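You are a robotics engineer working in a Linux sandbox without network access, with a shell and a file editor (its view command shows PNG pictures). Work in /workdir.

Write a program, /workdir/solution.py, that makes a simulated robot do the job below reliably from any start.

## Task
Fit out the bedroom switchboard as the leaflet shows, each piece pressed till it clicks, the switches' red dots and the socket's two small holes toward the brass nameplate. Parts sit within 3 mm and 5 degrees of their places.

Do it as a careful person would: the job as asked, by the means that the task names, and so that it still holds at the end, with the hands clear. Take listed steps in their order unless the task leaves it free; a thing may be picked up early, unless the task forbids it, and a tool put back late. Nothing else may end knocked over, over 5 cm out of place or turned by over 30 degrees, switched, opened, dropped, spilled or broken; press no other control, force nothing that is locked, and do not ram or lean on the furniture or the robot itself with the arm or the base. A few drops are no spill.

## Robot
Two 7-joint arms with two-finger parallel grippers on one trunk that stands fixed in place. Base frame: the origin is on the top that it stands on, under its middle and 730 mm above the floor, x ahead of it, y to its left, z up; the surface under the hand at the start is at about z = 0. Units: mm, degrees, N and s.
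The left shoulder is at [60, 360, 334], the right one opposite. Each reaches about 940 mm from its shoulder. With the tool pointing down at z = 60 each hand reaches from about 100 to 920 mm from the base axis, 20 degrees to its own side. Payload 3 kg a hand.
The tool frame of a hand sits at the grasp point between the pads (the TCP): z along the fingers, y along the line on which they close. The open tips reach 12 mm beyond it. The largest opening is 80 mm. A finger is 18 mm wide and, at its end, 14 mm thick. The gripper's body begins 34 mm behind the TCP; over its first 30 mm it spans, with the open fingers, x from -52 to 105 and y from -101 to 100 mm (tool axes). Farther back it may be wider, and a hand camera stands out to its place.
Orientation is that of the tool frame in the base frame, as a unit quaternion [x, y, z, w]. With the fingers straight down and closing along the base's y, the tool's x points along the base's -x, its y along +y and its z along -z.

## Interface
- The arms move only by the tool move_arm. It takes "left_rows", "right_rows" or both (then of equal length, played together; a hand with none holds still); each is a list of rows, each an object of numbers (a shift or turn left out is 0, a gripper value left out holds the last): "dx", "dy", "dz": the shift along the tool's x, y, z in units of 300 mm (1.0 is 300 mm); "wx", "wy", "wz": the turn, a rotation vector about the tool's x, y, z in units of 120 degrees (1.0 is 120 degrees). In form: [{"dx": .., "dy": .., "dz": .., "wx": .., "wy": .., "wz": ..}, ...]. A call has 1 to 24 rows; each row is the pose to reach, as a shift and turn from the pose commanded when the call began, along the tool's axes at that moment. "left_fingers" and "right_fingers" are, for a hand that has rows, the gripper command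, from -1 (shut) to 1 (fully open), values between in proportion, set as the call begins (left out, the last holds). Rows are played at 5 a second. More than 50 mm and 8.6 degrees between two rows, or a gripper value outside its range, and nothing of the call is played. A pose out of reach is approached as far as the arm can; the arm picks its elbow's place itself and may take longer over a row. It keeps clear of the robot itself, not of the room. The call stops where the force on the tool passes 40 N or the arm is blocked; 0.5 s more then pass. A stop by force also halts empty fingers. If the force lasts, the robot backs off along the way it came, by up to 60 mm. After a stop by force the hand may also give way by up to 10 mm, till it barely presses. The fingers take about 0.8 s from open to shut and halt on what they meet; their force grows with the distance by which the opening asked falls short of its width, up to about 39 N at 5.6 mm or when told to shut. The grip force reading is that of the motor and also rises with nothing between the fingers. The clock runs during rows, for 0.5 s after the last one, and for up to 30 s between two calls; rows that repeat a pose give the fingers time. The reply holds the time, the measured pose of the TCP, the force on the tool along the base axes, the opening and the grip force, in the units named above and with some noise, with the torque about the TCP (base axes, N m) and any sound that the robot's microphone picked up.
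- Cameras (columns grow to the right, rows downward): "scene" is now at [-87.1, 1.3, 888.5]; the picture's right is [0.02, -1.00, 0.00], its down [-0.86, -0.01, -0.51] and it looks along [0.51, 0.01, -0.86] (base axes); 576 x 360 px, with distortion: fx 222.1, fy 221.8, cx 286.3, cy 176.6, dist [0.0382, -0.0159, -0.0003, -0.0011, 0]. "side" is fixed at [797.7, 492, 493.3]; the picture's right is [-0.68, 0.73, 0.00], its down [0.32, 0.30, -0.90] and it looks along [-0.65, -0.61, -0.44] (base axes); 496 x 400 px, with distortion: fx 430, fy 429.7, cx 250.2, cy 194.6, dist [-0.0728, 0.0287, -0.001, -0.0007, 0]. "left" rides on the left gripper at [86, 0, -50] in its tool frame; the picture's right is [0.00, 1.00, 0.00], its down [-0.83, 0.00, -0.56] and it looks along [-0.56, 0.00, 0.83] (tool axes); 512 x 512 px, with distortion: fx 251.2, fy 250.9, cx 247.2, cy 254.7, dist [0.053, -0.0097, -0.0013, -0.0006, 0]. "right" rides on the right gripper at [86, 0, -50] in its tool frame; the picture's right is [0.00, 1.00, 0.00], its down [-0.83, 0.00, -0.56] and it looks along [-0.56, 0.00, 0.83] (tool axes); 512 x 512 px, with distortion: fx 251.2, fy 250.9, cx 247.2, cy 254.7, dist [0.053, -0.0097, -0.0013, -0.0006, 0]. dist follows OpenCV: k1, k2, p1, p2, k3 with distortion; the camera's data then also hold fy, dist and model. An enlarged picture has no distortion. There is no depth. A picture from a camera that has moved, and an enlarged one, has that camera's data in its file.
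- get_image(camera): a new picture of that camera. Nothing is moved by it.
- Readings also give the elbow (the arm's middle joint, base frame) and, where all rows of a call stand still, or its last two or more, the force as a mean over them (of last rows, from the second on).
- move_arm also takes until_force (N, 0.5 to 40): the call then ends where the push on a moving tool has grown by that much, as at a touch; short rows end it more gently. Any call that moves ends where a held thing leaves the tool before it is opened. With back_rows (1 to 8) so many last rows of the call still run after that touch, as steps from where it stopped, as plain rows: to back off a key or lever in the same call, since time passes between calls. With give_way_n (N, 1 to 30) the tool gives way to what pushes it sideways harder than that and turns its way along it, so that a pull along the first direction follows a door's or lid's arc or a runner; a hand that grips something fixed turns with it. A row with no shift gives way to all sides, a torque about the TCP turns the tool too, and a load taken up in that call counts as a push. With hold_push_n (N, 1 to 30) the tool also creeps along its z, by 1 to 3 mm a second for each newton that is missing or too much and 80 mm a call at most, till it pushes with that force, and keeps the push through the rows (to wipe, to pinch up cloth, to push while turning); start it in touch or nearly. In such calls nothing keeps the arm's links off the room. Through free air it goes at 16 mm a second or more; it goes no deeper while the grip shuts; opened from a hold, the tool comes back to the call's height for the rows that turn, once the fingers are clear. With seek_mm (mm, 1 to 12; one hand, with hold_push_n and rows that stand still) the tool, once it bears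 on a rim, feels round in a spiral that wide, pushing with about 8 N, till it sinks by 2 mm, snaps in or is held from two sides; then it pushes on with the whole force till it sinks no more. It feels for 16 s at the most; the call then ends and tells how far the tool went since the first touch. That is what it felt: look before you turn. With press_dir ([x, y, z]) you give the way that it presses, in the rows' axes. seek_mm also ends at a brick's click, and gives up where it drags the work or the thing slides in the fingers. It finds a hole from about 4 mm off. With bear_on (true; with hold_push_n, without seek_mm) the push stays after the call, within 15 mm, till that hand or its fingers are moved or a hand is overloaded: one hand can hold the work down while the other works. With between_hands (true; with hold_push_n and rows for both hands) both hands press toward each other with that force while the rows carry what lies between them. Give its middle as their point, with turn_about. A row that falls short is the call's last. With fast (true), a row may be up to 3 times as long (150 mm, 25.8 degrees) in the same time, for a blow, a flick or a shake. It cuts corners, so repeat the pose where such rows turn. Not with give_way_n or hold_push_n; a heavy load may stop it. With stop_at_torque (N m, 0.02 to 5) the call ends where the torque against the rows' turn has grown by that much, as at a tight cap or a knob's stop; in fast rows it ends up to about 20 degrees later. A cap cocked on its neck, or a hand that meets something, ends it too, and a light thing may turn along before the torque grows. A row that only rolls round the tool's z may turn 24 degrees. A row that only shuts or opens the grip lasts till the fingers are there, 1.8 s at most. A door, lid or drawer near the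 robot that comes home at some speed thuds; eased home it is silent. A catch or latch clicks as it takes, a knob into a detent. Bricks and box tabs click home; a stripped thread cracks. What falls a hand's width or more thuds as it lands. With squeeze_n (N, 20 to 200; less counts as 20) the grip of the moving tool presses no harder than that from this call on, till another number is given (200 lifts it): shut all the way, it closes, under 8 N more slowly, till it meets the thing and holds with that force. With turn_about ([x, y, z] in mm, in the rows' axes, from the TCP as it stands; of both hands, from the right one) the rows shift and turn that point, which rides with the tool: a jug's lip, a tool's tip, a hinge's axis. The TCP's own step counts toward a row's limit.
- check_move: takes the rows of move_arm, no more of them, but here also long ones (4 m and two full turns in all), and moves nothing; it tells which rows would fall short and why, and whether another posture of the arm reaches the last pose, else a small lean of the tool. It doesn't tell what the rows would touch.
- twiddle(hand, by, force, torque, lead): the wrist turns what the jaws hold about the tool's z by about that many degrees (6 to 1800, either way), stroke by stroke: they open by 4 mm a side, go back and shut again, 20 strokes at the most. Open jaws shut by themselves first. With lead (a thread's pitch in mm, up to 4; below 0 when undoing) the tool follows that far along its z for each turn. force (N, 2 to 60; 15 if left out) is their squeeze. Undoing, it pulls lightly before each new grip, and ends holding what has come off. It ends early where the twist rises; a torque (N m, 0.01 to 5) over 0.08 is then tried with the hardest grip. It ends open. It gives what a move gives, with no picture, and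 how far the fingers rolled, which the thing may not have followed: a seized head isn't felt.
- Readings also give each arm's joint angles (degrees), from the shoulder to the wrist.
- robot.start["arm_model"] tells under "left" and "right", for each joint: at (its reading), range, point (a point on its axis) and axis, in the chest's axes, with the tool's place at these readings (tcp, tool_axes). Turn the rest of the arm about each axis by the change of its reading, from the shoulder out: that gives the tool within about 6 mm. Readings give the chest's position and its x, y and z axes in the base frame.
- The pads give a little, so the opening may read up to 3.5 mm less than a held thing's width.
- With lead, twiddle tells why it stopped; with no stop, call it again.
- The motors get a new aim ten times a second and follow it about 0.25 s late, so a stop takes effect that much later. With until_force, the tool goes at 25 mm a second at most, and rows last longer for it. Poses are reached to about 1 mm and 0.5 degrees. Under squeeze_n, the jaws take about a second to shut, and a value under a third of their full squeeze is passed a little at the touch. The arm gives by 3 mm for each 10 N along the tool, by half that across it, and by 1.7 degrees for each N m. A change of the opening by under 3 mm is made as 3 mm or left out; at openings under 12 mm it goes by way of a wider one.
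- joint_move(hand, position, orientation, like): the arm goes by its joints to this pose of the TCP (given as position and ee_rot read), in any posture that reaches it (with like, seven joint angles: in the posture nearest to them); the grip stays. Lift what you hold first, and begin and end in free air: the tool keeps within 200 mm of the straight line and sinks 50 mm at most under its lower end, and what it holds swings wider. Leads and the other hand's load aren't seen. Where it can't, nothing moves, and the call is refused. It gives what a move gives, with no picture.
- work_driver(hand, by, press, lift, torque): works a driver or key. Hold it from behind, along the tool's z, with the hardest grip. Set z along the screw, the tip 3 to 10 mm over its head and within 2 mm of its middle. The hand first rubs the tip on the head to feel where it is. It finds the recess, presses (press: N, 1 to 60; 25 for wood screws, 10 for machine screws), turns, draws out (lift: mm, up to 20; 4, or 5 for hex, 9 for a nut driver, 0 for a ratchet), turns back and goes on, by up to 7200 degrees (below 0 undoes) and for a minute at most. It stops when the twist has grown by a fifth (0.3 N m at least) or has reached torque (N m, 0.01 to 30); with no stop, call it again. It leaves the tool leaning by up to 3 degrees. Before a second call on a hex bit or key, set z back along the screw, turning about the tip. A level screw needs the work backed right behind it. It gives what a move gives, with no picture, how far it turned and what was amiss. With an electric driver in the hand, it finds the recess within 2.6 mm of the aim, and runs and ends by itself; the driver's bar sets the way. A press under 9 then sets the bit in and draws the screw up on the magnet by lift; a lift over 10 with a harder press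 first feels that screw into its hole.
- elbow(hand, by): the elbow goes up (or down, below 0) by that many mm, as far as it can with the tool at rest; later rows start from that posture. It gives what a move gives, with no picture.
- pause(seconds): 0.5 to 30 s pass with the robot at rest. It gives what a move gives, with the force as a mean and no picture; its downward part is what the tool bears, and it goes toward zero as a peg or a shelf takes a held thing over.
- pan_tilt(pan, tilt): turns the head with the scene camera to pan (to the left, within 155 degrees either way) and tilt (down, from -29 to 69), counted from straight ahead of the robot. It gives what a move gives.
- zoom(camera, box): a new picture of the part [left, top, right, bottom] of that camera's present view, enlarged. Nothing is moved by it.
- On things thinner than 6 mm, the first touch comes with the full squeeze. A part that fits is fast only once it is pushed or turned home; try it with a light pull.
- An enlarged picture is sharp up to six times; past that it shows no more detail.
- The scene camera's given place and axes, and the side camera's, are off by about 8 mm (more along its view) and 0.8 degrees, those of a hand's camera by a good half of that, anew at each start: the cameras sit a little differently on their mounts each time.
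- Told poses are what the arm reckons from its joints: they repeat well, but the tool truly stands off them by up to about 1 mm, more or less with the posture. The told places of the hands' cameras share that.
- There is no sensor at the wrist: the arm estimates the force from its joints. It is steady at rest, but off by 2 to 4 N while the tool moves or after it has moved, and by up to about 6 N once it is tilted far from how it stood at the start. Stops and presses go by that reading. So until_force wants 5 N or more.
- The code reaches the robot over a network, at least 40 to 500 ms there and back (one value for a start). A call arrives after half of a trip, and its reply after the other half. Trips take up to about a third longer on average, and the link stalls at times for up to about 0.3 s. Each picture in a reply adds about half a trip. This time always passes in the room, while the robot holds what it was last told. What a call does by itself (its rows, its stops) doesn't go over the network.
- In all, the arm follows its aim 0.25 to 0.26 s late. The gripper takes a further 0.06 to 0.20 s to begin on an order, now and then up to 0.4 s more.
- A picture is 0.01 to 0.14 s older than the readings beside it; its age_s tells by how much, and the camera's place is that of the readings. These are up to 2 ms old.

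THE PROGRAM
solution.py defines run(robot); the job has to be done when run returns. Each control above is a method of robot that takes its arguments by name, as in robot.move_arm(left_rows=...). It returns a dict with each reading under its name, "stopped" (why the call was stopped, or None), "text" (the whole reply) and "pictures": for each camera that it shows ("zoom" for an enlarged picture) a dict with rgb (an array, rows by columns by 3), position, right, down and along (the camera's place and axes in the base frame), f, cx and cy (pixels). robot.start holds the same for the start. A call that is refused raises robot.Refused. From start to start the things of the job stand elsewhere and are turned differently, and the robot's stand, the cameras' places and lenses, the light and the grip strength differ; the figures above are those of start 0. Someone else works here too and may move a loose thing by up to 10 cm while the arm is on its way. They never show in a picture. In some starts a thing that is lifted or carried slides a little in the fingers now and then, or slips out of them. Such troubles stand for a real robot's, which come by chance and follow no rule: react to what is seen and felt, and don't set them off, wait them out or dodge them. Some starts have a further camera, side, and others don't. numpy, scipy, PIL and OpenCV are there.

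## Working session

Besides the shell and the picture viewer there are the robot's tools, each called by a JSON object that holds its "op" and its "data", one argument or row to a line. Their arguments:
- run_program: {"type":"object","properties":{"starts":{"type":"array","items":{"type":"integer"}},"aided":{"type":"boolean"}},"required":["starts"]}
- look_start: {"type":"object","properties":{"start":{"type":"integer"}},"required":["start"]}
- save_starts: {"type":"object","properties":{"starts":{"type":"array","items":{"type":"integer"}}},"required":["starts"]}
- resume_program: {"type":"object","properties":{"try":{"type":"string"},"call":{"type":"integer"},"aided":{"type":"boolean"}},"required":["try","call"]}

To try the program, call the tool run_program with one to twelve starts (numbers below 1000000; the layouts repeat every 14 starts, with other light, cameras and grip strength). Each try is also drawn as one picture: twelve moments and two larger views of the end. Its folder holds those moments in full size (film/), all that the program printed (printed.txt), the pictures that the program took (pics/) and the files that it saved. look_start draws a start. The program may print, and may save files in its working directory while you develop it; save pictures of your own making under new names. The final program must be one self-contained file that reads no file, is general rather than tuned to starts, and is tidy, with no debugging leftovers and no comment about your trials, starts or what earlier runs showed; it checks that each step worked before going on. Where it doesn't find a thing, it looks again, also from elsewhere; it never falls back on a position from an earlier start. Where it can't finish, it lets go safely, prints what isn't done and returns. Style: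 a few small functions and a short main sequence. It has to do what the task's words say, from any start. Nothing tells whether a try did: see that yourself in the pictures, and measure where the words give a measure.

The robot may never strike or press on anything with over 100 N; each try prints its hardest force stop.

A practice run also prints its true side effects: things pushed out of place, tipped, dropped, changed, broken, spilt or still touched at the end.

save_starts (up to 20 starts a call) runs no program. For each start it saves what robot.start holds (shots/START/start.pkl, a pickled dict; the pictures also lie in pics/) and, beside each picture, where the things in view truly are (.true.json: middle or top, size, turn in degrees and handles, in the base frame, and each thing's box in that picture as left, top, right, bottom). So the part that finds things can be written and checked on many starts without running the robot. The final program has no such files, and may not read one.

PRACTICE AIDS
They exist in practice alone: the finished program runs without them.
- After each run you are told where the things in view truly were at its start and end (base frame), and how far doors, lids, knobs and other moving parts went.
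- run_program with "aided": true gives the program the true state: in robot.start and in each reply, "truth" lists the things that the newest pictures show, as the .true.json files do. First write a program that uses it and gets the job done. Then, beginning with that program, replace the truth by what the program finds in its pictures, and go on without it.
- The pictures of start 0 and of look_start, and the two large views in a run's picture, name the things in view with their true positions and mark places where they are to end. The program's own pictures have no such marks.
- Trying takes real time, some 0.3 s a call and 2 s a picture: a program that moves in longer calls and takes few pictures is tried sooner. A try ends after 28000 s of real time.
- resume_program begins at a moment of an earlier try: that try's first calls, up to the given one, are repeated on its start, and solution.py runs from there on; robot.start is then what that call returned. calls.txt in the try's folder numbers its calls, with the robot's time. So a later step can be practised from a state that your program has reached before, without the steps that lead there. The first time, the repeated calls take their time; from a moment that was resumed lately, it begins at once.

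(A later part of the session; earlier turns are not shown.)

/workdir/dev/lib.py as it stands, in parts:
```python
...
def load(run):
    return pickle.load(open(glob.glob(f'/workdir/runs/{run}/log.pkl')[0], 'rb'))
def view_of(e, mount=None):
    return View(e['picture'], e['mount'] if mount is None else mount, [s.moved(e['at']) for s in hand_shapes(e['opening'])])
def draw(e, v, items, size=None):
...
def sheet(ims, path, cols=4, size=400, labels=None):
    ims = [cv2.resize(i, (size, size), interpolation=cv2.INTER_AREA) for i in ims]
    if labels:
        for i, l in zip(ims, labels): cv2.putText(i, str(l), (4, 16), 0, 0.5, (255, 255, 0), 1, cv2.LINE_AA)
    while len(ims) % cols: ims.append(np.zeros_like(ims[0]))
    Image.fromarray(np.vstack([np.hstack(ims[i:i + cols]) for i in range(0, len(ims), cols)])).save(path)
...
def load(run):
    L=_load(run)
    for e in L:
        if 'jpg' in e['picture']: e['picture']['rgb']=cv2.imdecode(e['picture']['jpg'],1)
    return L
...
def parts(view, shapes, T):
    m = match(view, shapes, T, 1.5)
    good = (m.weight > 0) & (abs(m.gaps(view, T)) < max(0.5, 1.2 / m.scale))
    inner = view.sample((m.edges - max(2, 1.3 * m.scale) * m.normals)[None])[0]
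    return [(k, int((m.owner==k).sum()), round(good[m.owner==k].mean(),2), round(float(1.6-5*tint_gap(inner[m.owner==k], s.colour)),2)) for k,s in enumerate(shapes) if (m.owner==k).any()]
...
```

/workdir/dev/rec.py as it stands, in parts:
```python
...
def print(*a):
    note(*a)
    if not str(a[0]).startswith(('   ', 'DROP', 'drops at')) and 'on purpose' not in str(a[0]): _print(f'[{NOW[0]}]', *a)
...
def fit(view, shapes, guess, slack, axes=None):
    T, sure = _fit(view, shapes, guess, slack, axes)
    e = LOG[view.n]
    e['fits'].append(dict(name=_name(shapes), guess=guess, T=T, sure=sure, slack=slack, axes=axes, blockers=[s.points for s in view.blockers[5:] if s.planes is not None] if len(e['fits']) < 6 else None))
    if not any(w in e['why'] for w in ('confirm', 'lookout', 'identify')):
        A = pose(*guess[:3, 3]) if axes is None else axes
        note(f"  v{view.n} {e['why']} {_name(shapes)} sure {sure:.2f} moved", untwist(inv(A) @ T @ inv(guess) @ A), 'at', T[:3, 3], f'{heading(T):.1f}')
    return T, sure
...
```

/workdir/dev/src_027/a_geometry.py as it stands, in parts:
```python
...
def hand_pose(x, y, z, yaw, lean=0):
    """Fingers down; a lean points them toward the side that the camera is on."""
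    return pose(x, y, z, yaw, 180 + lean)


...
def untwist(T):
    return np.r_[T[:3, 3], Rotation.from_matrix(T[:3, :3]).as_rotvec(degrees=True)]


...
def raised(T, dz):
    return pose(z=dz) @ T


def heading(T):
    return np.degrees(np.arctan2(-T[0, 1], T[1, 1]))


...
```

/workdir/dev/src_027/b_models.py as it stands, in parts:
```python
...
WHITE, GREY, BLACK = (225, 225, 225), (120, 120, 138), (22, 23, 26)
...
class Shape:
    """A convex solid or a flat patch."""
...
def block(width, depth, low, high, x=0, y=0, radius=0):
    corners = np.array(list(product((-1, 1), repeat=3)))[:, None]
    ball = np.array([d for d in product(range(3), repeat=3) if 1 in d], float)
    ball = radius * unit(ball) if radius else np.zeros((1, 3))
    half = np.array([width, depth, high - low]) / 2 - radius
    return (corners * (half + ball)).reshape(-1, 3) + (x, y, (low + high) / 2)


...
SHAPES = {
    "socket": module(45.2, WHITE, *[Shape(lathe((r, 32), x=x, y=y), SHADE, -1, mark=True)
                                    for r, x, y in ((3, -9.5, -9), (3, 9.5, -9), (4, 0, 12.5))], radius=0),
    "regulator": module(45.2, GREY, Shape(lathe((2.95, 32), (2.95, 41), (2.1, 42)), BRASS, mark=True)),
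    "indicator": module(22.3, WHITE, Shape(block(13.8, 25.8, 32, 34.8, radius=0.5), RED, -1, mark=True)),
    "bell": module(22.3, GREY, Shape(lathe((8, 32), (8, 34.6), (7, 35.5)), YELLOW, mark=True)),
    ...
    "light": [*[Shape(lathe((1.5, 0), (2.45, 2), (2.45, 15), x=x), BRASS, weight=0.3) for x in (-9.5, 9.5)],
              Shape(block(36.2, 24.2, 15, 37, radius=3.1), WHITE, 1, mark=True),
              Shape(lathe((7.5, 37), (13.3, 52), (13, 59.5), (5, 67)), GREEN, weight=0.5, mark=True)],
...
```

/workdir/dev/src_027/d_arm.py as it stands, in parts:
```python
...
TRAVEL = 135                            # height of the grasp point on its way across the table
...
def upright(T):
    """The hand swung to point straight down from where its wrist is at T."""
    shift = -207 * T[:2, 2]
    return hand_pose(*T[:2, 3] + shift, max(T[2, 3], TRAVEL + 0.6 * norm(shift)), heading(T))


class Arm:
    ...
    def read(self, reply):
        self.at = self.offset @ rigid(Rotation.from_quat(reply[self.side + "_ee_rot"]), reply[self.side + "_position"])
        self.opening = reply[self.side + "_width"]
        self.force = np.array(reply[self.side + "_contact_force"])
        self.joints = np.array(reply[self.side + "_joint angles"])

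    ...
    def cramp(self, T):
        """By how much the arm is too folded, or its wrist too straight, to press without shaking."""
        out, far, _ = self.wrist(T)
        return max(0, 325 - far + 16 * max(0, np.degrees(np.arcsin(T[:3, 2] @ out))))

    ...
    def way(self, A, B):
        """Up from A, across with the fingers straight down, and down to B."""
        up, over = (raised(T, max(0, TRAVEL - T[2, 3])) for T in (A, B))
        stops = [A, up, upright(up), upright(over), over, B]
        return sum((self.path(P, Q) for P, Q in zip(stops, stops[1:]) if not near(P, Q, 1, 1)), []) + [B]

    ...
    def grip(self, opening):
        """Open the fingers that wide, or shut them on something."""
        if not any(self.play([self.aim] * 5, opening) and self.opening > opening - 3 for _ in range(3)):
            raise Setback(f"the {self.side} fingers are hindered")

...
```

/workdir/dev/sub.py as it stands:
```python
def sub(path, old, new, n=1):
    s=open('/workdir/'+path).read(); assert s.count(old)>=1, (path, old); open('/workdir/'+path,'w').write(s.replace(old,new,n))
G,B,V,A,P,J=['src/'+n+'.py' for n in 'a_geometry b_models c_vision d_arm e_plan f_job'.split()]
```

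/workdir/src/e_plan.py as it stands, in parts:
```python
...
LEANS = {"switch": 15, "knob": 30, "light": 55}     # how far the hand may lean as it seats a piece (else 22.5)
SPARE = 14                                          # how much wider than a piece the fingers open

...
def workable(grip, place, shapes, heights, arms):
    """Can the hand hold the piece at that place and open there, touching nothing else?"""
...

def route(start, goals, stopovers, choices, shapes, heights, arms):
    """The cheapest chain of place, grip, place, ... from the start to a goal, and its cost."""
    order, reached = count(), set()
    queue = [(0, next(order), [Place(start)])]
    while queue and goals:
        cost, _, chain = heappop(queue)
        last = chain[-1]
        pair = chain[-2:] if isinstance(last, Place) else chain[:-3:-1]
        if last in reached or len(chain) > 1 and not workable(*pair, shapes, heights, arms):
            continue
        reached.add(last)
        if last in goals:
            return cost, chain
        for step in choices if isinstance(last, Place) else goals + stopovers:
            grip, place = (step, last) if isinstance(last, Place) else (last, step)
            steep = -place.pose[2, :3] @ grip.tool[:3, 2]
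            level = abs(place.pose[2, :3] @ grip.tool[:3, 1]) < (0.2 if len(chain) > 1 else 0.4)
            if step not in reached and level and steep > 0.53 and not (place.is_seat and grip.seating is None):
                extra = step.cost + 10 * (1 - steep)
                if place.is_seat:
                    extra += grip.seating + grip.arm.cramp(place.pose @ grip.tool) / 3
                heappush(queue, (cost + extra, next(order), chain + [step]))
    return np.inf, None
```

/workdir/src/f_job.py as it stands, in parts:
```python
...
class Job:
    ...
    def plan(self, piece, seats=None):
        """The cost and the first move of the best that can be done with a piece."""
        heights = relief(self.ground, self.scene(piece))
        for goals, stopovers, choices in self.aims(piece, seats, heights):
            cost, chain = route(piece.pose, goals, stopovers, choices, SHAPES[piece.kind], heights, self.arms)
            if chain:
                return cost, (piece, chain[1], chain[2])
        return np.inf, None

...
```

```bash
cd /workdir && cat dev/rec.py dev/lib.py dev/sub.py dev/build.sh dev/tr.sh; ls runs/030_start74 | head; ls dev
```

```text
# ---- recorder (development only)
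import pickle as _pk, traceback as _tb, time as _time
np.set_printoptions(precision=1, suppress=True, linewidth=200)
LOG, TRUTH, NOW, TRACE = [], [None], [0, 0], []
def note(*a): TRACE.append(f'[{NOW[0]} t{NOW[1]:.0f}] ' + ' '.join(str(x) for x in a))
_print = print
def print(*a):
    note(*a)
    if not str(a[0]).startswith(('   ', 'DROP', 'drops at')) and 'on purpose' not in str(a[0]): _print(f'[{NOW[0]}]', *a)
_view_init, _look, _fit = View.__init__, Arm.look, fit
def _init(self, picture, mount, blockers):
    _view_init(self, picture, mount, blockers); self.picture = picture
View.__init__ = _init
def _rec_look(self, *a, **k):
    v = _look(self, *a, **k); v.n = len(LOG)
    pic = dict(v.picture); pic['jpg'] = cv2.imencode('.jpg', pic.pop('rgb'), [1, 97])[1]
    LOG.append(dict(picture=pic, mount=self.mount, at=self.at, opening=self.opening, side=self.side, fits=[], truth=TRUTH[0], call=NOW[0],
                    why='/'.join(f.name for f in _tb.extract_stack()[-3:-1])))
    return v
Arm.look = _rec_look
def _name(shapes): return next((k for k, s in SHAPES.items() if s is shapes), f'board{JOB[0].done}')
def fit(view, shapes, guess, slack, axes=None):
    T, sure = _fit(view, shapes, guess, slack, axes)
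    e = LOG[view.n]
    e['fits'].append(dict(name=_name(shapes), guess=guess, T=T, sure=sure, slack=slack, axes=axes, blockers=[s.points for s in view.blockers[5:] if s.planes is not None] if len(e['fits']) < 6 else None))
    if not any(w in e['why'] for w in ('confirm', 'lookout', 'identify')):
        A = pose(*guess[:3, 3]) if axes is None else axes
        note(f"  v{view.n} {e['why']} {_name(shapes)} sure {sure:.2f} moved", untwist(inv(A) @ T @ inv(guess) @ A), 'at', T[:3, 3], f'{heading(T):.1f}')
    return T, sure
JOB = [None]
_job_init, _next = Job.__init__, Job.next_move
def _ji(self, robot): JOB[0] = self; _job_init(self, robot)
Job.__init__ = _ji
def _nm(self):
    SNAPS.append(dict(call=NOW[0], done=self.done, board=self.board, loose=[(p.kind, p.pose) for p in self.loose], ground=np.float16(self.ground),
                      arms=[{k: v for k, v in a.__dict__.items() if k != 'robot'} for a in self.arms]))
    t0 = _time.process_time(); piece, grip, place = out = _next(self); W = piece.pose @ grip.tool
    note('MOVE', piece.kind, piece.pose[:3, 3], grip.arm.side, f'w{grip.width} yaw {heading(W):.0f} lean {np.degrees(np.arcsin(W[2, 0])):.0f} ->',
         'seat' if place.is_seat else place.pose[:3, 3], f'{heading(place.pose @ grip.tool):.0f} lean {np.degrees(np.arcsin((place.pose @ grip.tool)[2, 0])):.0f} tilt {tilt(piece.pose):.0f}>{tilt(place.pose):.0f} {_time.process_time() - t0:.0f}s', self.arms[0].joints.astype(int)[[2, 4]], self.arms[1].joints.astype(int)[[2, 4]])
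    return out
Job.next_move = _nm
_survey = Job.survey
KNOWN = {}
NAMES = {'indicator module':'indicator','bell module':'bell','socket module':'socket','regulator module':'regulator','switch module':'switch','cover frame':'frame','fan knob':'knob','night light':'light'}
def _sv(self):
    t0, n0 = _time.process_time(), len(LOG); _survey(self)
    true = {(NAMES[t['name']], tuple(t['centre']), t['tilt']) for e in LOG[n0:] for t in e['truth'] or [] if t['name'] in NAMES}
    out = []
    for p in self.loose:
        c = cloud(SHAPES[p.kind]); c = apply(p.pose, (c.min(0) + c.max(0)) / 2)
        t = min((t for t in true if t[0] == p.kind), key=lambda t: norm(c - t[1]), default=(None, (0, 0, 0), 0)); true.discard(t)
        if tilt(p.pose) > 3 or p.kind == STEPS[self.done][0] or norm(c - t[1]) > 5 or t[2] > 3:
            out.append(f'{p.kind} {c.round().astype(int)} t{tilt(p.pose):.0f} (true t{t[2]:.0f} off {norm(c - t[1]):.0f})')
    miss = list(filter(self.missing, SHAPES))
    note('SURVEY', f'{_time.process_time() - t0:.0f}s v{n0}-{len(LOG) - 1}', '; '.join(out), *(['MISSING', miss, [t for t in true if t[0] in miss and (t[1][2] < 45 or t[2] > 3 or t[0] != 'switch')]] if miss else []))
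Job.survey = _sv
ERR, SNAPS = [], []
_play = Arm.play
def _rec_play(self, poses, opening=None, **o):
    before = self.aim; ok = _play(self, poses, opening, **o)
    ERR.append(dict(call=NOW[0], side=self.side, before=before, aim=self.aim, at=self.at, ok=ok, n=len(poses), force=self.force, options=o, why='/'.join(f.name for f in _tb.extract_stack()[-3:-1])))
    ERR[-1]['joints'] = self.joints
    job, names = JOB[0], [f.name for f in _tb.extract_stack()]
    if job.load is not None and 'insert' in names and not {'travel', 'release'} & set(names):
        gap = untwist(inv(job.board @ STEPS[job.done][1]) @ job.load.where())
        note('    at', names[names.index('insert') + 1], gap[:3], self.force, 'CLICK' * self.clicked, self.joints.astype(int)[1:6] if self.clicked else '')
    return ok
Arm.play = _rec_play
class Spy:
    def __init__(s, r): s.r, s.start, s.Refused = r, r.start, r.Refused
    def __getattr__(s, name):
        def call(**k):
            out = getattr(s.r, name)(**k); NOW[0] += 1; NOW[1] = out.get('time', NOW[1])
            if 'truth' in out: TRUTH[0] = out['truth']
            if out.get('stopped') or 'heard' in out:
                side = 'left' if 'left_rows' in k else 'right'
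                note('    stopped:', (out.get('stopped') or '').replace('the force on the tool changed by as much as was asked', 'TOUCH').split('; the commanded')[0][11:150], '| heard:', out.get('heard'), out[side + '_position'], out[side + '_contact_force'], out[side + '_width'])
            if name == 'check_move' and 'fall short' in out['text']: note('    CHECK', out['text'][:170])
            if 'seek_mm' in k or name == 'joint_move' or 'out of reach' in out['text']: note('    TEXT', [l for l in out['text'].split('\n') if not l.startswith(('left_', 'right_', 'chest', 'time'))], out.get('left_joint angles'), out.get('right_joint angles'))
            return out
        return call
_run = run
def run(robot):
    t0 = _time.time()
    try: _run(Spy(robot))
    except Exception: print(_tb.format_exc()[-700:])
    finally:
        print(f'views {len(LOG)} sim {NOW[1]:.0f}s real {_time.time() - t0:.0f}s cpu {_time.process_time():.0f}s')
        _pk.dump(LOG, open('log.pkl', 'wb')); _pk.dump((ERR, SNAPS), open('state.pkl', 'wb')); open('trace.txt', 'w').write('\n'.join(TRACE) + '\n')
import glob, pickle, sys, time
exec(''.join(open(f).read() for f in sorted(glob.glob('/workdir/src/[a-z]_*.py'))))
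np.set_printoptions(precision=2, suppress=True, linewidth=200)
from PIL import Image
def load(run):
    return pickle.load(open(glob.glob(f'/workdir/runs/{run}/log.pkl')[0], 'rb'))
def view_of(e, mount=None):
    return View(e['picture'], e['mount'] if mount is None else mount, [s.moved(e['at']) for s in hand_shapes(e['opening'])])
def draw(e, v, items, size=None):
    im = np.ascontiguousarray(e['picture']['rgb']).copy()
    k = 1 if size is None else size / im.shape[0]
    im = cv2.resize(im, None, fx=k, fy=k, interpolation=cv2.INTER_CUBIC)
    for shapes, T in items:
        p, n, o = outline(v, shapes, T)
        for q in v.pixels(apply(T, p)):
            cv2.circle(im, tuple(np.int32(((q + .5) * k - .5) * 8)), 8, (255, 0, 255), -1, cv2.LINE_AA, 3)
    return im
def sheet(ims, path, cols=4, size=400, labels=None):
    ims = [cv2.resize(i, (size, size), interpolation=cv2.INTER_AREA) for i in ims]
    if labels:
        for i, l in zip(ims, labels): cv2.putText(i, str(l), (4, 16), 0, 0.5, (255, 255, 0), 1, cv2.LINE_AA)
    while len(ims) % cols: ims.append(np.zeros_like(ims[0]))
    Image.fromarray(np.vstack([np.hstack(ims[i:i + cols]) for i in range(0, len(ims), cols)])).save(path)
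NAMES={'empty switchboard':'board','indicator module':'indicator','bell module':'bell','socket module':'socket','regulator module':'regulator','switch module':'switch','cover frame':'frame','fan knob':'knob','night light':'light'}
_load=load
def load(run):
    L=_load(run)
    for e in L:
        if 'jpg' in e['picture']: e['picture']['rgb']=cv2.imdecode(e['picture']['jpg'],1)
    return L
def shapes_of(name): return board_shapes(int(name[5:])) if name.startswith('board') else SHAPES[name]
def parts(view, shapes, T):
    m = match(view, shapes, T, 1.5)
    good = (m.weight > 0) & (abs(m.gaps(view, T)) < max(0.5, 1.2 / m.scale))
    inner = view.sample((m.edges - max(2, 1.3 * m.scale) * m.normals)[None])[0]
    return [(k, int((m.owner==k).sum()), round(good[m.owner==k].mean(),2), round(float(1.6-5*tint_gap(inner[m.owner==k], s.colour)),2)) for k,s in enumerate(shapes) if (m.owner==k).any()]
class _R: pass
def job_at(run, call):
    ERR,SN=pickle.load(open(f'/workdir/runs/{run}/state.pkl','rb')); s=next(s for s in SN if s['call']>=call)
    r=_R(); r.start=pickle.load(open('/workdir/shots/0/start.pkl','rb')); job=Job(r)
    job.done,job.board,job.ground=s['done'],s['board'],np.float32(s['ground']); job.loose=[Piece(k,T) for k,T in s['loose']]
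    return job
def sub(path, old, new, n=1):
    s=open('/workdir/'+path).read(); assert s.count(old)>=1, (path, old); open('/workdir/'+path,'w').write(s.replace(old,new,n))
G,B,V,A,P,J=['src/'+n+'.py' for n in 'a_geometry b_models c_vision d_arm e_plan f_job'.split()]
#!/bin/sh
cd /workdir
if [ "$1" = final ]; then cat src/[a-z]_*.py > solution.py; else cat src/[a-z]_*.py $1 dev/rec.py > solution.py; fi
python3 -c "import ast;ast.parse(open('solution.py').read())" && wc -l solution.py
#!/bin/sh
grep -E "MOVE|CHECK|DROP|SURVEY|Setback|TEXT|limit|seated" /workdir/runs/$1/trace.txt | sed -e 's/"[a-z]* joints allow[^"]*"//' -e 's/approached as far as the arm can: //' | cut -c1-${2:-260}
calls.txt
film
film.png
log.pkl
pics
printed.txt
solution.py
state.pkl
trace.txt
base.py
best.py
build.sh
cm.py
collect.py
core0.py
drop.py
err.py
exp1.py
expo.py
ground_test.py
j6.py
k1.py
k2.py
kin.py
leaf.py
lib.py
m1.py
m2.py
m3.py
mkresume.py
mount006.npy
mount007.npy
mounts008.pkl
moved.py
off.py
ortho.py
plan_test.py
rec.py
resume.py
sheet.py
show.py
slides.py
src_017
src_018
src_020
src_026
src_027
stops.py
stray1.py
stray2.py
sub.py
t1.py
t10.py
t2.py
t3.py
t4.py
t5.py
t6.py
t7.py
t8.py
t9.py
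tips.py
tr.sh
tumble_far.py
tumble_test.py
wb.py
wide.py
```

View /workdir/runs/030_start74/film.png

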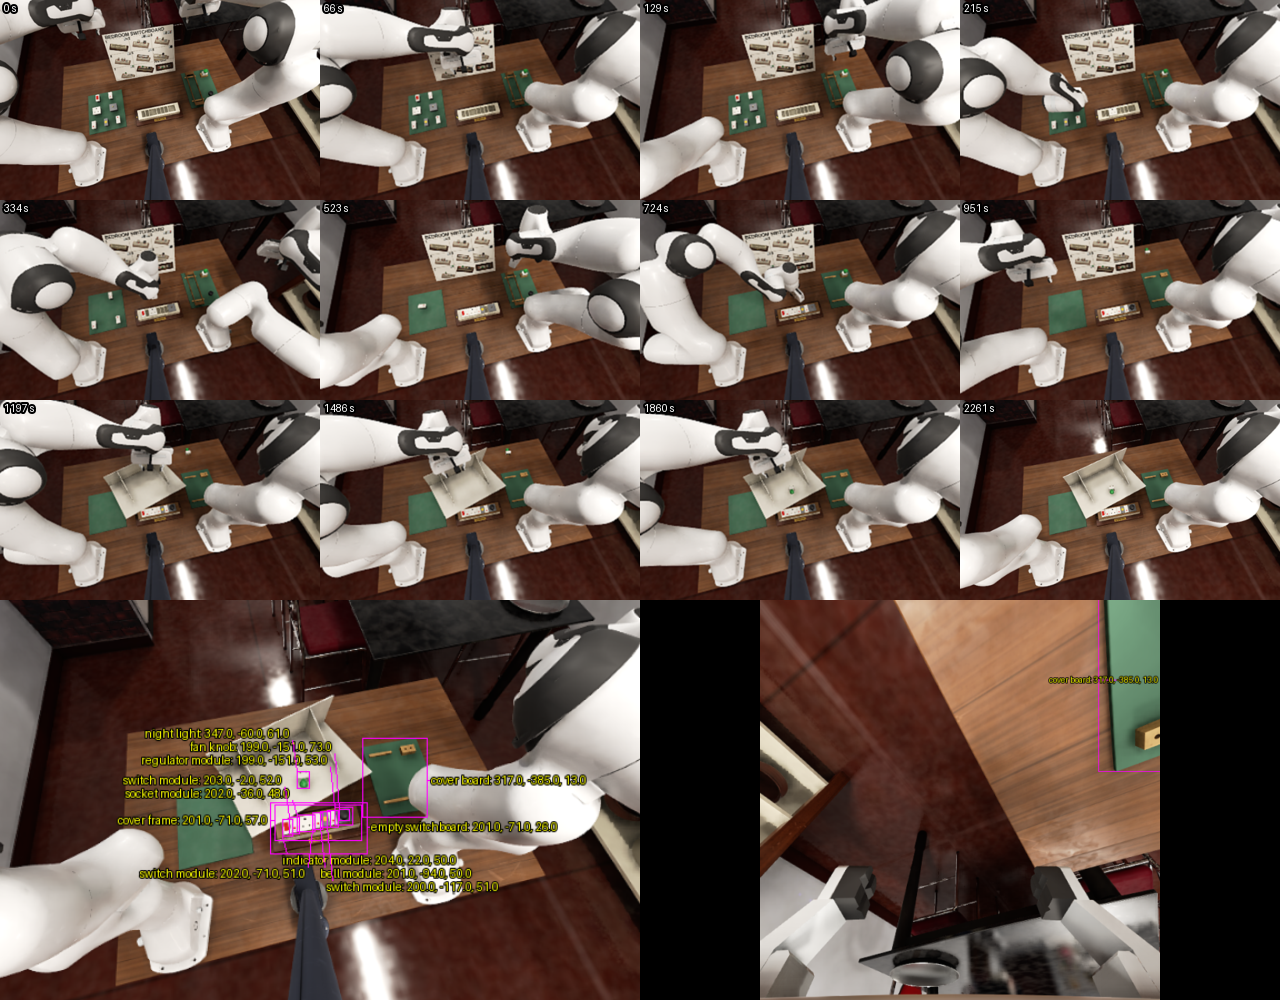

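```bash
cd /workdir && awk -F't' '{print}' runs/030_start74/trace.txt | grep -E "t(9[0-9][0-9]|1[01][0-9][0-9])\]" | cut -c1-230 | head -60; cat runs/030_start74/printed.txt | tail -25 | cut -c1-200
```

```text
[444 t903]     stopped: row 16 (right hand): the held thing left the tool | heard: thud [563.0, -364.4, 220.0] [-0.3, -1.1, -0.2] 0.0
[444 t903] Setback: the right hand did not arrive (stopped in row 16 (right hand): the held thing left the tool; the commanded pose is now the measured one).
[451 t916]   v126 survey/find_board board9 sure 0.87 moved [-0.   0.1  0.   0.1  0.1 -0.1] at [202.2 -69.   -0.3] -91.5
[451 t916]   v126 survey/find_board board9 sure 0.60 moved [-0.   0.1  0.   0.1  0.1 -0.1] at [202.2 -69.   -0.3] 88.5
[465 t977] SURVEY 35s v125-133 light [ 629 -392   13] t89 (true t88 off 1)
[465 t977] MOVE light [ 595.2 -389.8   12.4] right w36.2 yaw -3 lean 44 -> seat 179 lean -45 tilt 89>0 2s [-23 -12] [ 4 -6]
[469 t989]   v134 pick/look light sure 0.91 moved [-0.1  1.  -0.  -0.1  0.3 -0.8] at [ 595.1 -388.9   12.4] -70.8
[471 t993]   v135 pick/look light sure 0.91 moved [-0.1  0.3 -0.6 -0.3 -0.4 -0.1] at [ 595.  -388.6   11.8] -86.6
[474 t997]   v136 pick/look light sure 0.92 moved [ 0.3 -0.   0.5  0.   0.1 -0.1] at [ 595.4 -387.9   11.7] -83.9
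[477 t1008]   v137 line_up/look light sure 0.91 moved [ 0.1 -0.1 -0.6 -0.1  0.6  0.1] at [195.4 -33.8  90. ] 88.3
[477 t1008]   v137 line_up/look board9 sure 0.12 moved [ 3.6 16.2  0.8  0.1  0.1 -2.5] at [184.5 -65.3   0.8] -94.0
[477 t1008] Setback: the switchboard is not where it was.
[480 t1024]     stopped: row 15 (right hand): TOUCH | heard: None [631.8, -392.1, 25.5] [-2.1, -0.1, 1.8] 35.0
[488 t1042]   v139 survey/find_board board9 sure 0.75 moved [-0.1 -0.  -0.  -0.  -0.1  0. ] at [200.8 -69.3  -0.1] -91.8
[488 t1042]   v139 survey/find_board board9 sure 0.50 moved [-0.1  0.  -0.1  0.1 -0.1  0. ] at [200.8 -69.3  -0.3] 88.2
[503 t1099] SURVEY 36s v138-147 light [ 628 -393   13] t88 (true t88 off 1)
[503 t1099] MOVE light [ 594.4 -391.1   12. ] right w36.2 yaw -3 lean 43 -> seat 178 lean -45 tilt 88>0 1s [-21 -11] [ 4 -9]
[507 t1115]   v148 pick/look light sure 0.94 moved [-0.2  1.3  0.2 -0.1  0.1 -0.6] at [ 594.2 -389.7   12.2] -81.0
[509 t1119]   v149 pick/look light sure 0.95 moved [-0.  -0.  -0.3 -0.4 -0.2 -0.1] at [ 594.1 -389.7   11.9] -95.1
[512 t1123]   v150 pick/look light sure 0.92 moved [ 0.2  0.4  0.1 -0.1  0.   0.1] at [ 594.3 -389.4   11.8] -95.6
[515 t1134]   v151 line_up/look light sure 0.88 moved [ 0.5 -0.2 -0.4 -0.   0.3  0.1] at [194.9 -31.9  89.3] 87.9
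[515 t1134]   v151 line_up/look board9 sure 0.72 moved [-1.9 -0.9  0.6  0.1  0.1  0.2] at [201.8 -71.3   0.6] -91.6
[516 t1136]     at glide [-0.5  0.1 39.8] [-1.8  2.   0.6]  
[517 t1138]     at feel [-0.2 -0.2 19.3] [-1.1  1.   1.1]  
[518 t1138]   v152 line_up/look light sure 0.90 moved [ 0.1 -0.1  0.  -0.  -0.1  0.1] at [193.6 -36.7  68.4] 87.9
[518 t1138]   v152 line_up/look board9 sure 0.51 moved [-0.2 -0.1 -0.1  0.1  0.   0.2] at [202.  -71.5   0.5] -91.4
[518 t1138] Setback: the switchboard is not where it was.
[521 t1153]     stopped: row 15 (right hand): TOUCH | heard: None [630.9, -394.0, 25.2] [-1.8, 0.0, 2.6] 35.0
[530 t1170]   v154 survey/find_board board9 sure 0.78 moved [ 0.1 -0.1 -0.3  0.1 -0.  -0.1] at [201.6 -68.7  -0.2] -91.9
[530 t1170]   v154 survey/find_board board9 sure 0.51 moved [ 0.2 -0.  -0.3  0.1 -0.1 -0.1] at [201.7 -68.7  -0.1] 88.1
[267] Setback: the right hand did not arrive (stopped in row 5 (right hand): the held thing left the tool; the commanded pose is now the measured one).
[408] Setback: the light has slid too far in the fingers.
[444] Setback: the right hand did not arrive (stopped in row 16 (right hand): the held thing left the tool; the commanded pose is now the measured one).
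[477] Setback: the switchboard is not where it was.
[518] Setback: the switchboard is not where it was.
[565] Setback: the switchboard is not where it was.
[605] Setback: the switchboard is not where it was.
[645] Setback: the switchboard is not where it was.
[693] Setback: the switchboard is not where it was.
[793] Setback: no light was found.
[851] Setback: no light was found.
[853] Not fitted: light.
[853] views 298 sim 2261s real 4404s cpu 684s
```

```bash
cd /workdir && cat dev/stops.py; for b in 020 021 022 023 024 025 026 027 028 029 030; do ls -d runs/${b}_* 2>/dev/null | wc -l; done | tr '\n' ' '; echo; python3 dev/stops.py '02*' 2>&1 | tail -40 | cut -c1-200
```

```text
import sys,re,pickle,glob,numpy as np
np.set_printoptions(precision=1,suppress=True,linewidth=200)
for d in sorted(sum((glob.glob('runs/'+p) for p in sys.argv[1:]),[])):
    try: L=open(d+'/trace.txt').read().split('\n')
    except FileNotFoundError: continue
    ERR,_=pickle.load(open(d+'/state.pkl','rb'))
    by={e['call']:e for e in ERR}
    last=None
    for i,l in enumerate(L):
        if 'MOVE' in l: last=l
        if 'passed its limit' in l:
            n=int(re.match(r'\[(\d+)',l).group(1)); e=by.get(n); p=by.get(n-1)
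            print(d[5:],n,e and e['why'],re.search(r'row \d+',l).group(0),re.search(r'at \d+ N',l).group(0),l.split('|')[1][:90])
            print('      ',last[:140])
            if p: print('       before: F',p['force'],'at-aim',(p['at']-p['aim'])[:3,3],p['why'])
4 12 1 1 1 1 12 1 1 1 12 
       before: F [-9.4 11.  33.2] at-aim [-0.1  0.4  3.1] insert/press
026_start56 76 insert/press row 2 at 55 N  heard: snap [210.2, -48.3, 66.8] [-0.9, 1.3, -4.9] 44.7
       [56 t135] MOVE socket [296.  255.4   9. ] right w45 yaw 90 lean 7 -> seat 89 lean 7 tilt 0>0 0s [7 6] [-10  -5]
       before: F [0.1 1.2 2.5] at-aim [0.  0.1 1.3] insert/press
026_start56 107 release/grip row 2 at 45 N  heard: None [209.1, -164.9, 64.5] [3.4, 1.2, -0.4] 54.0
       [79 t175] MOVE regulator [296.  154.8   7.5] left w45 yaw 180 lean -0 -> seat -1 lean 0 tilt 0>0 0s [-26 -14] [71 12]
       before: F [-0.7 10.1 23. ] at-aim [ 0.  -0.3  9.5] insert/press
026_start58 242 release/grip row 2 at 53 N  heard: None [221.7, 15.7, 65.4] [0.7, 0.1, 2.0] 54.2
       [218 t438] MOVE switch [380.  60.   0.] left w45 yaw -99 lean 7 -> seat -99 lean 7 tilt 0>0 0s [-29 -15] [-14 -25]
       before: F [-2.8  4.6 16.3] at-aim [ 0.5 -0.1  4.4] insert/press
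026_start59 97 release/grip row 2 at 40 N  heard: None [217.4, -158.2, 65.3] [-0.7, -1.8, -0.3] 55.4
       [71 t184] MOVE regulator [290.3 163.3   8.2] left w45 yaw -89 lean 7 -> seat -79 lean 8 tilt 0>0 0s [-29 -16] [68  9]
       before: F [-4.9  7.7 21.3] at-aim [-0.3 -0.3  8.5] insert/press
026_start60 217 release/grip row 2 at 59 N  heard: None [200.2, -150.7, 64.4] [1.2, 1.2, 0.8] 55.1
       [196 t406] MOVE regulator [337.5 193.4   8. ] left w45 yaw -24 lean 0 -> seat -91 lean -0 tilt 0>0 0s [16 10] [-30 -16]
       before: F [-1.   4.9 13.8] at-aim [-0.1  0.2  5.9] insert/press
026_start61 350 release/grip row 2 at 54 N  heard: None [207.3, -87.8, 64.9] [1.0, -0.6, -0.6] 55.8
       [323 t712] MOVE switch [345. -60.   0.] left w45 yaw 0 lean -0 -> seat -90 lean -0 tilt 0>0 0s [0 0] [ 5 -3]
       before: F [ 0.4  4.1 14. ] at-aim [-0.1  0.   4.8] insert/press
026_start63 132 release/grip row 2 at 45 N  heard: None [226.2, -164.8, 67.1] [0.3, -3.0, 0.1] 52.8
       [110 t228] MOVE regulator [278.4 224.1   8.3] left w45 yaw -0 lean 22 -> seat 9 lean 22 tilt 0>0 0s [27 28] [-32 -17]
       before: F [-3.5  6.8 23.9] at-aim [0.2 0.1 7.8] insert/press
026_start63 162 release/grip row 2 at 55 N  heard: None [194.6, 3.8, 65.7] [1.5, -1.2, 0.7] 57.1
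       [135 t263] MOVE indicator [381.3 244.9   7.4] right w45 yaw 90 lean 7 -> seat 99 lean 7 tilt 0>0 0s [ 54 -14] [-32 -17]
       before: F [-3.5 -3.1 19. ] at-aim [0.5 0.5 5.5] insert/press
026_start64 125 release/grip row 2 at 40 N  heard: None [212.5, 14.0, 65.4] [-0.8, -0.3, 1.2] 59.1
       [102 t200] MOVE indicator [373.  272.    8.1] left w45 yaw -91 lean 8 -> seat -89 lean 7 tilt 0>0 0s [  5 -18] [-32 -17]
       before: F [-2.9  4.7 13.9] at-aim [-0.2 -0.2  4.6] insert/press
026_start64 384 release/grip row 2 at 55 N  heard: None [212.0, -146.4, 79.5] [0.7, -1.6, 2.7] 35.8
       [360 t639] MOVE knob [ 246.5 -408.6    7.9] right w29.7 yaw -0 lean 30 -> seat 121 lean 30 tilt 0>0 0s [13 -2] [11  6]
       before: F [-4.9 -6.7 22.9] at-aim [-0.1  0.2  2.8] insert/press
026_start65 84 release/grip row 2 at 174 N  heard: None [202.4, -37.7, 65.4] [-6.8, -5.9, 26.2] 58.8
       [63 t167] MOVE socket [294.  254.4   8.9] right w45 yaw 89 lean 7 -> seat 86 lean 7 tilt 0>0 0s [-30 -16] [13  4]
       before: F [-2.7 -5.9 19.4] at-aim [-0.3  0.3  4.1] insert/press
026_start65 85 release/grip row 1 at 121 N  heard: None [202.8, -37.7, 65.2] [-0.7, 0.0, -0.4] 68.9
       [63 t167] MOVE socket [294.  254.4   8.9] right w45 yaw 89 lean 7 -> seat 86 lean 7 tilt 0>0 0s [-30 -16] [13  4]
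       before: F [-6.8 -5.9 26.2] at-aim [0. 0. 0.] release/grip
026_start66 317 release/grip row 2 at 66 N  heard: None [215.6, -64.1, 64.7] [0.3, 1.3, -0.6] 59.1
       [293 t498] MOVE switch [380.   0.   0.] left w45 yaw 179 lean -0 -> seat -91 lean -0 tilt 0>0 0s [ 28 -40] [0 0]
       before: F [-1.   6.6 14.8] at-aim [-0.1 -0.1  2.4] insert/press
```

```bash
cd /workdir && python3 dev/stops.py '01*' '02*' '030*' 2>&1 | grep -B1 -E "MOVE (light|knob|frame)" | cut -c1-170; echo; grep -h "MOVE light" runs/02[16]_*/trace.txt | grep seat | sed 's/.*MOVE//' | cut -c1-100 | head -30
```

```text
017_start15 290 insert/press row 3 at 47 N  heard: None [208.6, 23.2, 72.7] [-0.2, 0.6, -2.1] 59.2
       [268 t489] MOVE frame [ 316.9 -237.6   15.2] left w60 yaw 11 lean 0 -> seat -104
--
017_start16 313 insert/press row 2 at 40 N  heard: None [219.3, 20.9, 71.3] [2.4, -1.4, 0.3] 59.4
       [288 t629] MOVE frame [ 338.9 -231.5   15.9] left w60 yaw -3 lean -0 -> seat -99
--
017_start21 339 seek/glide row 2 at 43 N  heard: snap [192.8, -61.7, 83.6] [0.8, 1.4, -3.0] 35.4
       [322 t581] MOVE light [ 386.3 -435.6   10.4] right w36.2 yaw 175 lean -0 -> seat 9

 light [ 412.  -418.1   10. ] right w36.2 yaw 8 lean 0 -> seat -169 lean -0 tilt 1>0 0s [-28 -15] [ 
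 light [ 401.9 -437.8   10.9] right w36.2 yaw -1 lean 0 -> seat 177 lean 0 tilt 1>0 0s [ 20 -11] [-1
 light [ 386.7 -456.7   10.5] right w36.2 yaw 171 lean -0 -> seat -0 lean 1 tilt 0>1 0s [ 30 -20] [-
 light [188.6 -67.8  47.6] left w36.2 yaw 2 lean 0 -> seat 2 lean 0 tilt 1>1 0s [-28 -15] [35 19]
 light [ 396.  -478.1    9.5] right w36.2 yaw 8 lean 7 -> seat 10 lean 8 tilt 0>0 0s [21 10] [15 -8]
 light [ 385.9 -434.2   10.5] right w36.2 yaw 175 lean -0 -> seat 8 lean 0 tilt 0>0 0s [141  25] [-3
 light [ 387.7 -447.1   11.8] right w36.2 yaw 165 lean 0 -> seat 1 lean 0 tilt 0>0 0s [-45 -28] [68 
 light [ 389.  -416.2   11.3] right w36.2 yaw 3 lean 0 -> seat 177 lean 0 tilt 0>0 0s [-27 -15] [82 
 light [ 404.3 -359.4   10.3] right w36.2 yaw -8 lean 0 -> seat 179 lean 0 tilt 0>0 0s [ 56 -26] [26
 light [314.4 242.1   7.8] right w36.2 yaw 90 lean -1 -> seat -0 lean -0 tilt 1>0 0s [16 23] [22 11]
 light [ 378.1 -332.3   10.3] left w36.2 yaw 174 lean 0 -> seat -5 lean -0 tilt 0>0 0s [-34   8] [-1
 light [ 398.4 -317.    11.5] left w36.2 yaw -180 lean 0 -> seat -11 lean 1 tilt 0>1 0s [ 77 -56] [-
 light [ 397.7 -404.    10.4] right w36.2 yaw 4 lean 8 -> seat -1 lean 8 tilt 0>0 0s [-18  -9] [  7 
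 light [ 418.6 -315.1   10.8] right w36.2 yaw -168 lean 0 -> seat -13 lean 0 tilt 0>0 0s [ 74 -43] [
 light [ 419.8 -330.7   10.7] right w36.2 yaw 177 lean 0 -> seat -9 lean 0 tilt 0>0 0s [32 -8] [-59 
 light [ 413.8 -418.    10.6] right w36.2 yaw 8 lean 7 -> seat 11 lean 8 tilt 0>1 0s [38 22] [65 19]
 light [351.5 -94.7  11.5] right w36.2 yaw 101 lean 43 -> seat -169 lean -45 tilt 88>0 1s [-28 -15] 
 light [ 401.6 -441.6    9.2] right w36.2 yaw -2 lean 7 -> seat -1 lean 8 tilt 0>0 0s [-32 -17] [ 21
 light [ 386.4 -458.2   10.6] right w36.2 yaw 172 lean -8 -> seat -179 lean -8 tilt 1>0 0s [110 -65]
 light [ 396.8 -479.2    9.6] right w36.2 yaw 7 lean 8 -> seat 9 lean 8 tilt 0>0 0s [-24 -13] [19 -7
 light [ 387.  -445.4   10.1] right w36.2 yaw 166 lean -7 -> seat -178 lean -8 tilt 0>0 0s [-35 -20]
 light [ 387.  -417.7   10.7] right w36.2 yaw 2 lean 8 -> seat -3 lean 8 tilt 0>0 0s [-21 -11] [80 2
 light [ 403.5 -360.7   10.9] right w36.2 yaw 171 lean -0 -> seat 179 lean -0 tilt 0>0 0s [ 67 -39] 
```

```bash
cd /workdir && cp -r src dev/src_030 && cat > /tmp/e1.py <<'EOF'
exec(open('/workdir/dev/sub.py').read())
sub(A,'''        """Up from A, across with the fingers straight down, and down to B."""
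        up, over = (raised(T, max(0, TRAVEL - T[2, 3])) for T in (A, B))
        stops = [A, up, upright(up), upright(over), over, B]
''','''        """Up from A, across with the fingers straight down (far out, above the leaflet), and down to B."""
        up, over = at_least(A, TRAVEL), at_least(B, TRAVEL)
        ends = upright(up), upright(over)
        height = min(TRAVEL + 1.5 * (max(T[0, 3] for T in ends) - 440), 320)
        stops = [A, up, *(at_least(T, height) for T in ends), over, B]
''')
sub(G,'''def heading(T):''','''def at_least(T, z):
    return raised(T, max(0, z - T[2, 3]))


def heading(T):''')
sub(A,'''    return hand_pose(*T[:2, 3] + shift, max(T[2, 3], TRAVEL + 0.6 * norm(shift)), heading(T))''',
'''    return at_least(hand_pose(*T[:2, 3] + shift, T[2, 3], heading(T)), TRAVEL + 0.6 * norm(shift))''')
sub(P,'def route(start, goals, stopovers, choices, shapes, heights, arms):','def route(kind, start, goals, stopovers, choices, heights, arms):')
sub(P,'not workable(*pair, shapes, heights, arms)','not workable(*pair, SHAPES[kind], heights, arms)')
sub(P,'''                    extra += grip.seating + grip.arm.cramp(place.pose @ grip.tool) / 3''',
'''                    extra += grip.seating + (kind not in PUSHED_ON) * grip.arm.cramp(place.pose @ grip.tool) / 3''')
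sub(P,'''SPARE = 14 ''','''PUSHED_ON = "knob", "light"                         # these slide home softly, also from a cramped arm
SPARE = 14 ''')
sub(J,'route(piece.pose, goals, stopovers, choices, SHAPES[piece.kind], heights, self.arms)','route(piece.kind, piece.pose, goals, stopovers, choices, heights, self.arms)')
EOF
python3 /tmp/e1.py; grep -n "route(" dev/*.py | head; grep -E "slid too far|does not sit" runs/0[23]*/trace.txt | cut -c1-110
```

```text
runs/020_start43/trace.txt:[553 t1276] Setback: the frame does not sit in the fingers as it should.
runs/021_start52/trace.txt:[458 t838] Setback: the light has slid too far in the fingers.
runs/030_start70/trace.txt:[431 t772] Setback: the light has slid too far in the fingers.
runs/030_start73/trace.txt:[406 t737] Setback: the light has slid too far in the fingers.
runs/030_start74/trace.txt:[408 t792] Setback: the light has slid too far in the fingers.
runs/030_start75/trace.txt:[466 t921] Setback: the light has slid too far in the fingers.
```

```bash
cd /workdir && python3 - <<'EOF'
exec(open('/workdir/dev/sub.py').read())
sub(P,'''PUSHED_ON = "knob", "light"                         # these slide home softly, also from a cramped arm''','''UPRIGHT = "knob", "light"                           # for these a good view counts more than a roomy arm''')
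sub(P,'kind not in PUSHED_ON','kind not in UPRIGHT')
EOF
cat > dev/shade.py <<'EOF'
exec(open('/workdir/dev/lib.py').read())
from multiprocessing import Pool
def one(run):
    out=[]
    try: L=load(run)
    except Exception: return out
    for n,e in enumerate(L):
        if not any(w in e['why'] for w in ('pick','line_up','press','set_down')): continue
        f=next((f for f in e['fits'] if f['name']=='light'),None)
        if f is None: continue
        v=view_of(e); r=[]
        if f['blockers']: v.blockers=v.blockers+[Shape(p,BLACK) for p in f['blockers']]
        for sh in (1,0):
            SHAPES['light'][2].shade=sh
            T,s=fit(v,SHAPES['light'],f['guess'],f['slack'],f['axes']); r.append((T,s))
        g=[untwist(inv(f['guess'])@T) for T,_ in r]
        lean=np.degrees(np.arcsin(e['at'][2,0]))
        out.append((run,n,e['why'],lean,f['sure'],r[0][1],r[1][1],norm(g[0][:3]),norm(g[0][3:]),norm(g[1][:3]),norm(g[1][3:])))
    return out
runs=[d.split('/')[-1] for p in sys.argv[1:] for d in sorted(glob.glob('/workdir/runs/'+p))]
R=sum(Pool(4).map(one,runs),[])
import collections
by=collections.defaultdict(list)
for r in R: by[r[2],'leanP' if r[3]>20 else 'leanN' if r[3]<-20 else 'vert'].append(r[5:])
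for k,v in sorted(by.items()):
    v=np.array(v); print(k,len(v),'mean',v.mean(0),'min',v[:,:2].min(0))
for r in R:
    if min(r[5],r[6])<0.72: print(r[:3],np.array(r[3:]))
EOF
nproc; time python3 dev/shade.py '021*' '026*' '030*' | cut -c1-170
```

```text
2
('advance/set_down', 'leanN') 3 mean [0.88 0.9  0.52 0.28 0.56 0.3 ] min [0.77 0.78]
('advance/set_down', 'vert') 2 mean [0.94 0.95 0.14 0.24 0.17 0.26] min [0.92 0.95]
('line_up/look', 'leanN') 21 mean [0.86 0.9  0.5  0.24 0.46 0.25] min [0.65 0.71]
('line_up/look', 'leanP') 10 mean [0.68 0.79 0.71 0.57 0.99 0.75] min [0.28 0.36]
('line_up/look', 'vert') 43 mean [0.87 0.9  0.41 0.38 0.32 0.31] min [0.22 0.26]
('pick/look', 'leanN') 9 mean [0.83 0.86 1.14 0.76 1.12 0.71] min [0.72 0.76]
('pick/look', 'leanP') 57 mean [0.96 0.96 0.62 0.43 0.61 0.42] min [0.9  0.86]
('pick/look', 'vert') 94 mean [0.9  0.91 0.9  0.4  0.92 0.35] min [0.54 0.51]
('press/look', 'leanN') 5 mean [0.94 0.96 0.74 0.42 0.75 0.44] min [0.93 0.94]
('press/look', 'leanP') 2 mean [0.57 0.57 1.58 0.3  1.58 0.3 ] min [0.28 0.28]
('press/look', 'vert') 22 mean [0.82 0.87 0.79 0.39 0.83 0.36] min [0.27 0.36]
('021_start47', 187, 'press/look') [1.44 0.27 0.27 0.36 1.25 0.43 1.34 0.65]
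('021_start47', 213, 'pick/look') [ 0.59  0.67  0.67  0.53  3.66  0.24 10.02  0.08]
('021_start47', 216, 'press/look') [0.13 0.41 0.42 0.49 1.37 1.77 2.11 1.19]
('021_start52', 128, 'line_up/look') [0.8  0.18 0.22 0.26 1.16 0.24 0.94 0.16]
('030_start73', 101, 'line_up/look') [31.19  0.28  0.28  0.36  2.06  0.37  1.89  0.66]
('030_start74', 113, 'line_up/look') [30.96  0.59  0.59  0.91  1.01  0.28  0.84  0.69]
('030_start74', 213, 'line_up/look') [-45.02   0.65   0.65   0.71   1.28   0.13   1.26   0.11]
('030_start75', 131, 'pick/look') [-7.56  0.73  0.65  0.93  4.05  4.68  0.42  0.89]
('030_start75', 132, 'pick/look') [-11.22   0.54   0.54   0.51   1.65   1.34   1.52   0.73]
('030_start76', 133, 'line_up/look') [38.23  0.5   0.5   0.97  0.37  0.29  0.25  0.2 ]
('030_start76', 137, 'press/look') [43.08  0.28  0.28  0.28  2.54  0.28  2.54  0.28]
('030_start79', 111, 'line_up/look') [37.36  0.63  0.62  0.95  0.33  0.12  0.44  0.05]
('030_start79', 113, 'line_up/look') [41.75  0.49  0.47  0.41  1.17  0.51  1.35  0.5 ]
real	0m17.329s
user	0m29.038s
sys	0m2.748s
```

```bash
cd /workdir && python3 - <<'EOF'
exec(open('/workdir/dev/sub.py').read())
sub(B,'Shape(block(36.2, 24.2, 15, 37, radius=3.1), WHITE, 1, mark=True)','Shape(block(36.2, 24.2, 15, 37, radius=3.1), WHITE, mark=True)')
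EOF
cat > dev/low.py <<'EOF'
exec(open('/workdir/dev/lib.py').read())
ims,lab=[],[]
for a in sys.argv[2:]:
    run,n=a.split(':'); e=load(run)[int(n)]; v=view_of(e); name=sys.argv[1]
    f=next(f for f in e['fits'] if f['name']==name)
    T,s=fit(v,SHAPES[name],f['guess'],f['slack'],f['axes'])
    ims.append(draw(e,v,[(SHAPES[name],T)],500)); lab.append(f'{a} {s:.2f}'); print(a,e['why'],parts(v,SHAPES[name],T))
sheet(ims,'/tmp/low.png',4,380,lab)
EOF
python3 dev/low.py light 021_start47:187 021_start47:213 021_start47:216 021_start52:128 030_start73:101 030_start79:113 030_start76:137 030_start75:132 | sed 's/np.float64//g'
```

```text
021_start47:187 press/look [(2, 71, (0.55), 1.47), (3, 66, (0.15), 1.25)]
021_start47:213 pick/look [(2, 103, (0.81), 1.53), (3, 114, (0.28), 1.41)]
021_start47:216 press/look [(0, 1, (1.0), 1.38), (1, 1, (1.0), 1.38), (2, 70, (0.64), 1.52), (3, 78, (0.35), 1.47)]
021_start52:128 line_up/look [(0, 6, (0.0), 1.35), (1, 6, (0.0), 1.35), (2, 57, (0.42), 1.48), (3, 67, (0.18), 1.33)]
030_start73:101 line_up/look [(2, 53, (0.62), 1.5), (3, 96, (0.21), 1.29)]
030_start79:113 line_up/look [(2, 67, (0.55), 1.57), (3, 109, (0.33), 1.31)]
030_start76:137 press/look [(2, 81, (0.59), 1.55), (3, 99, (0.03), 1.26)]
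030_start75:132 pick/look [(2, 74, (0.93), 1.55), (3, 106, (0.22), 1.44)]
```

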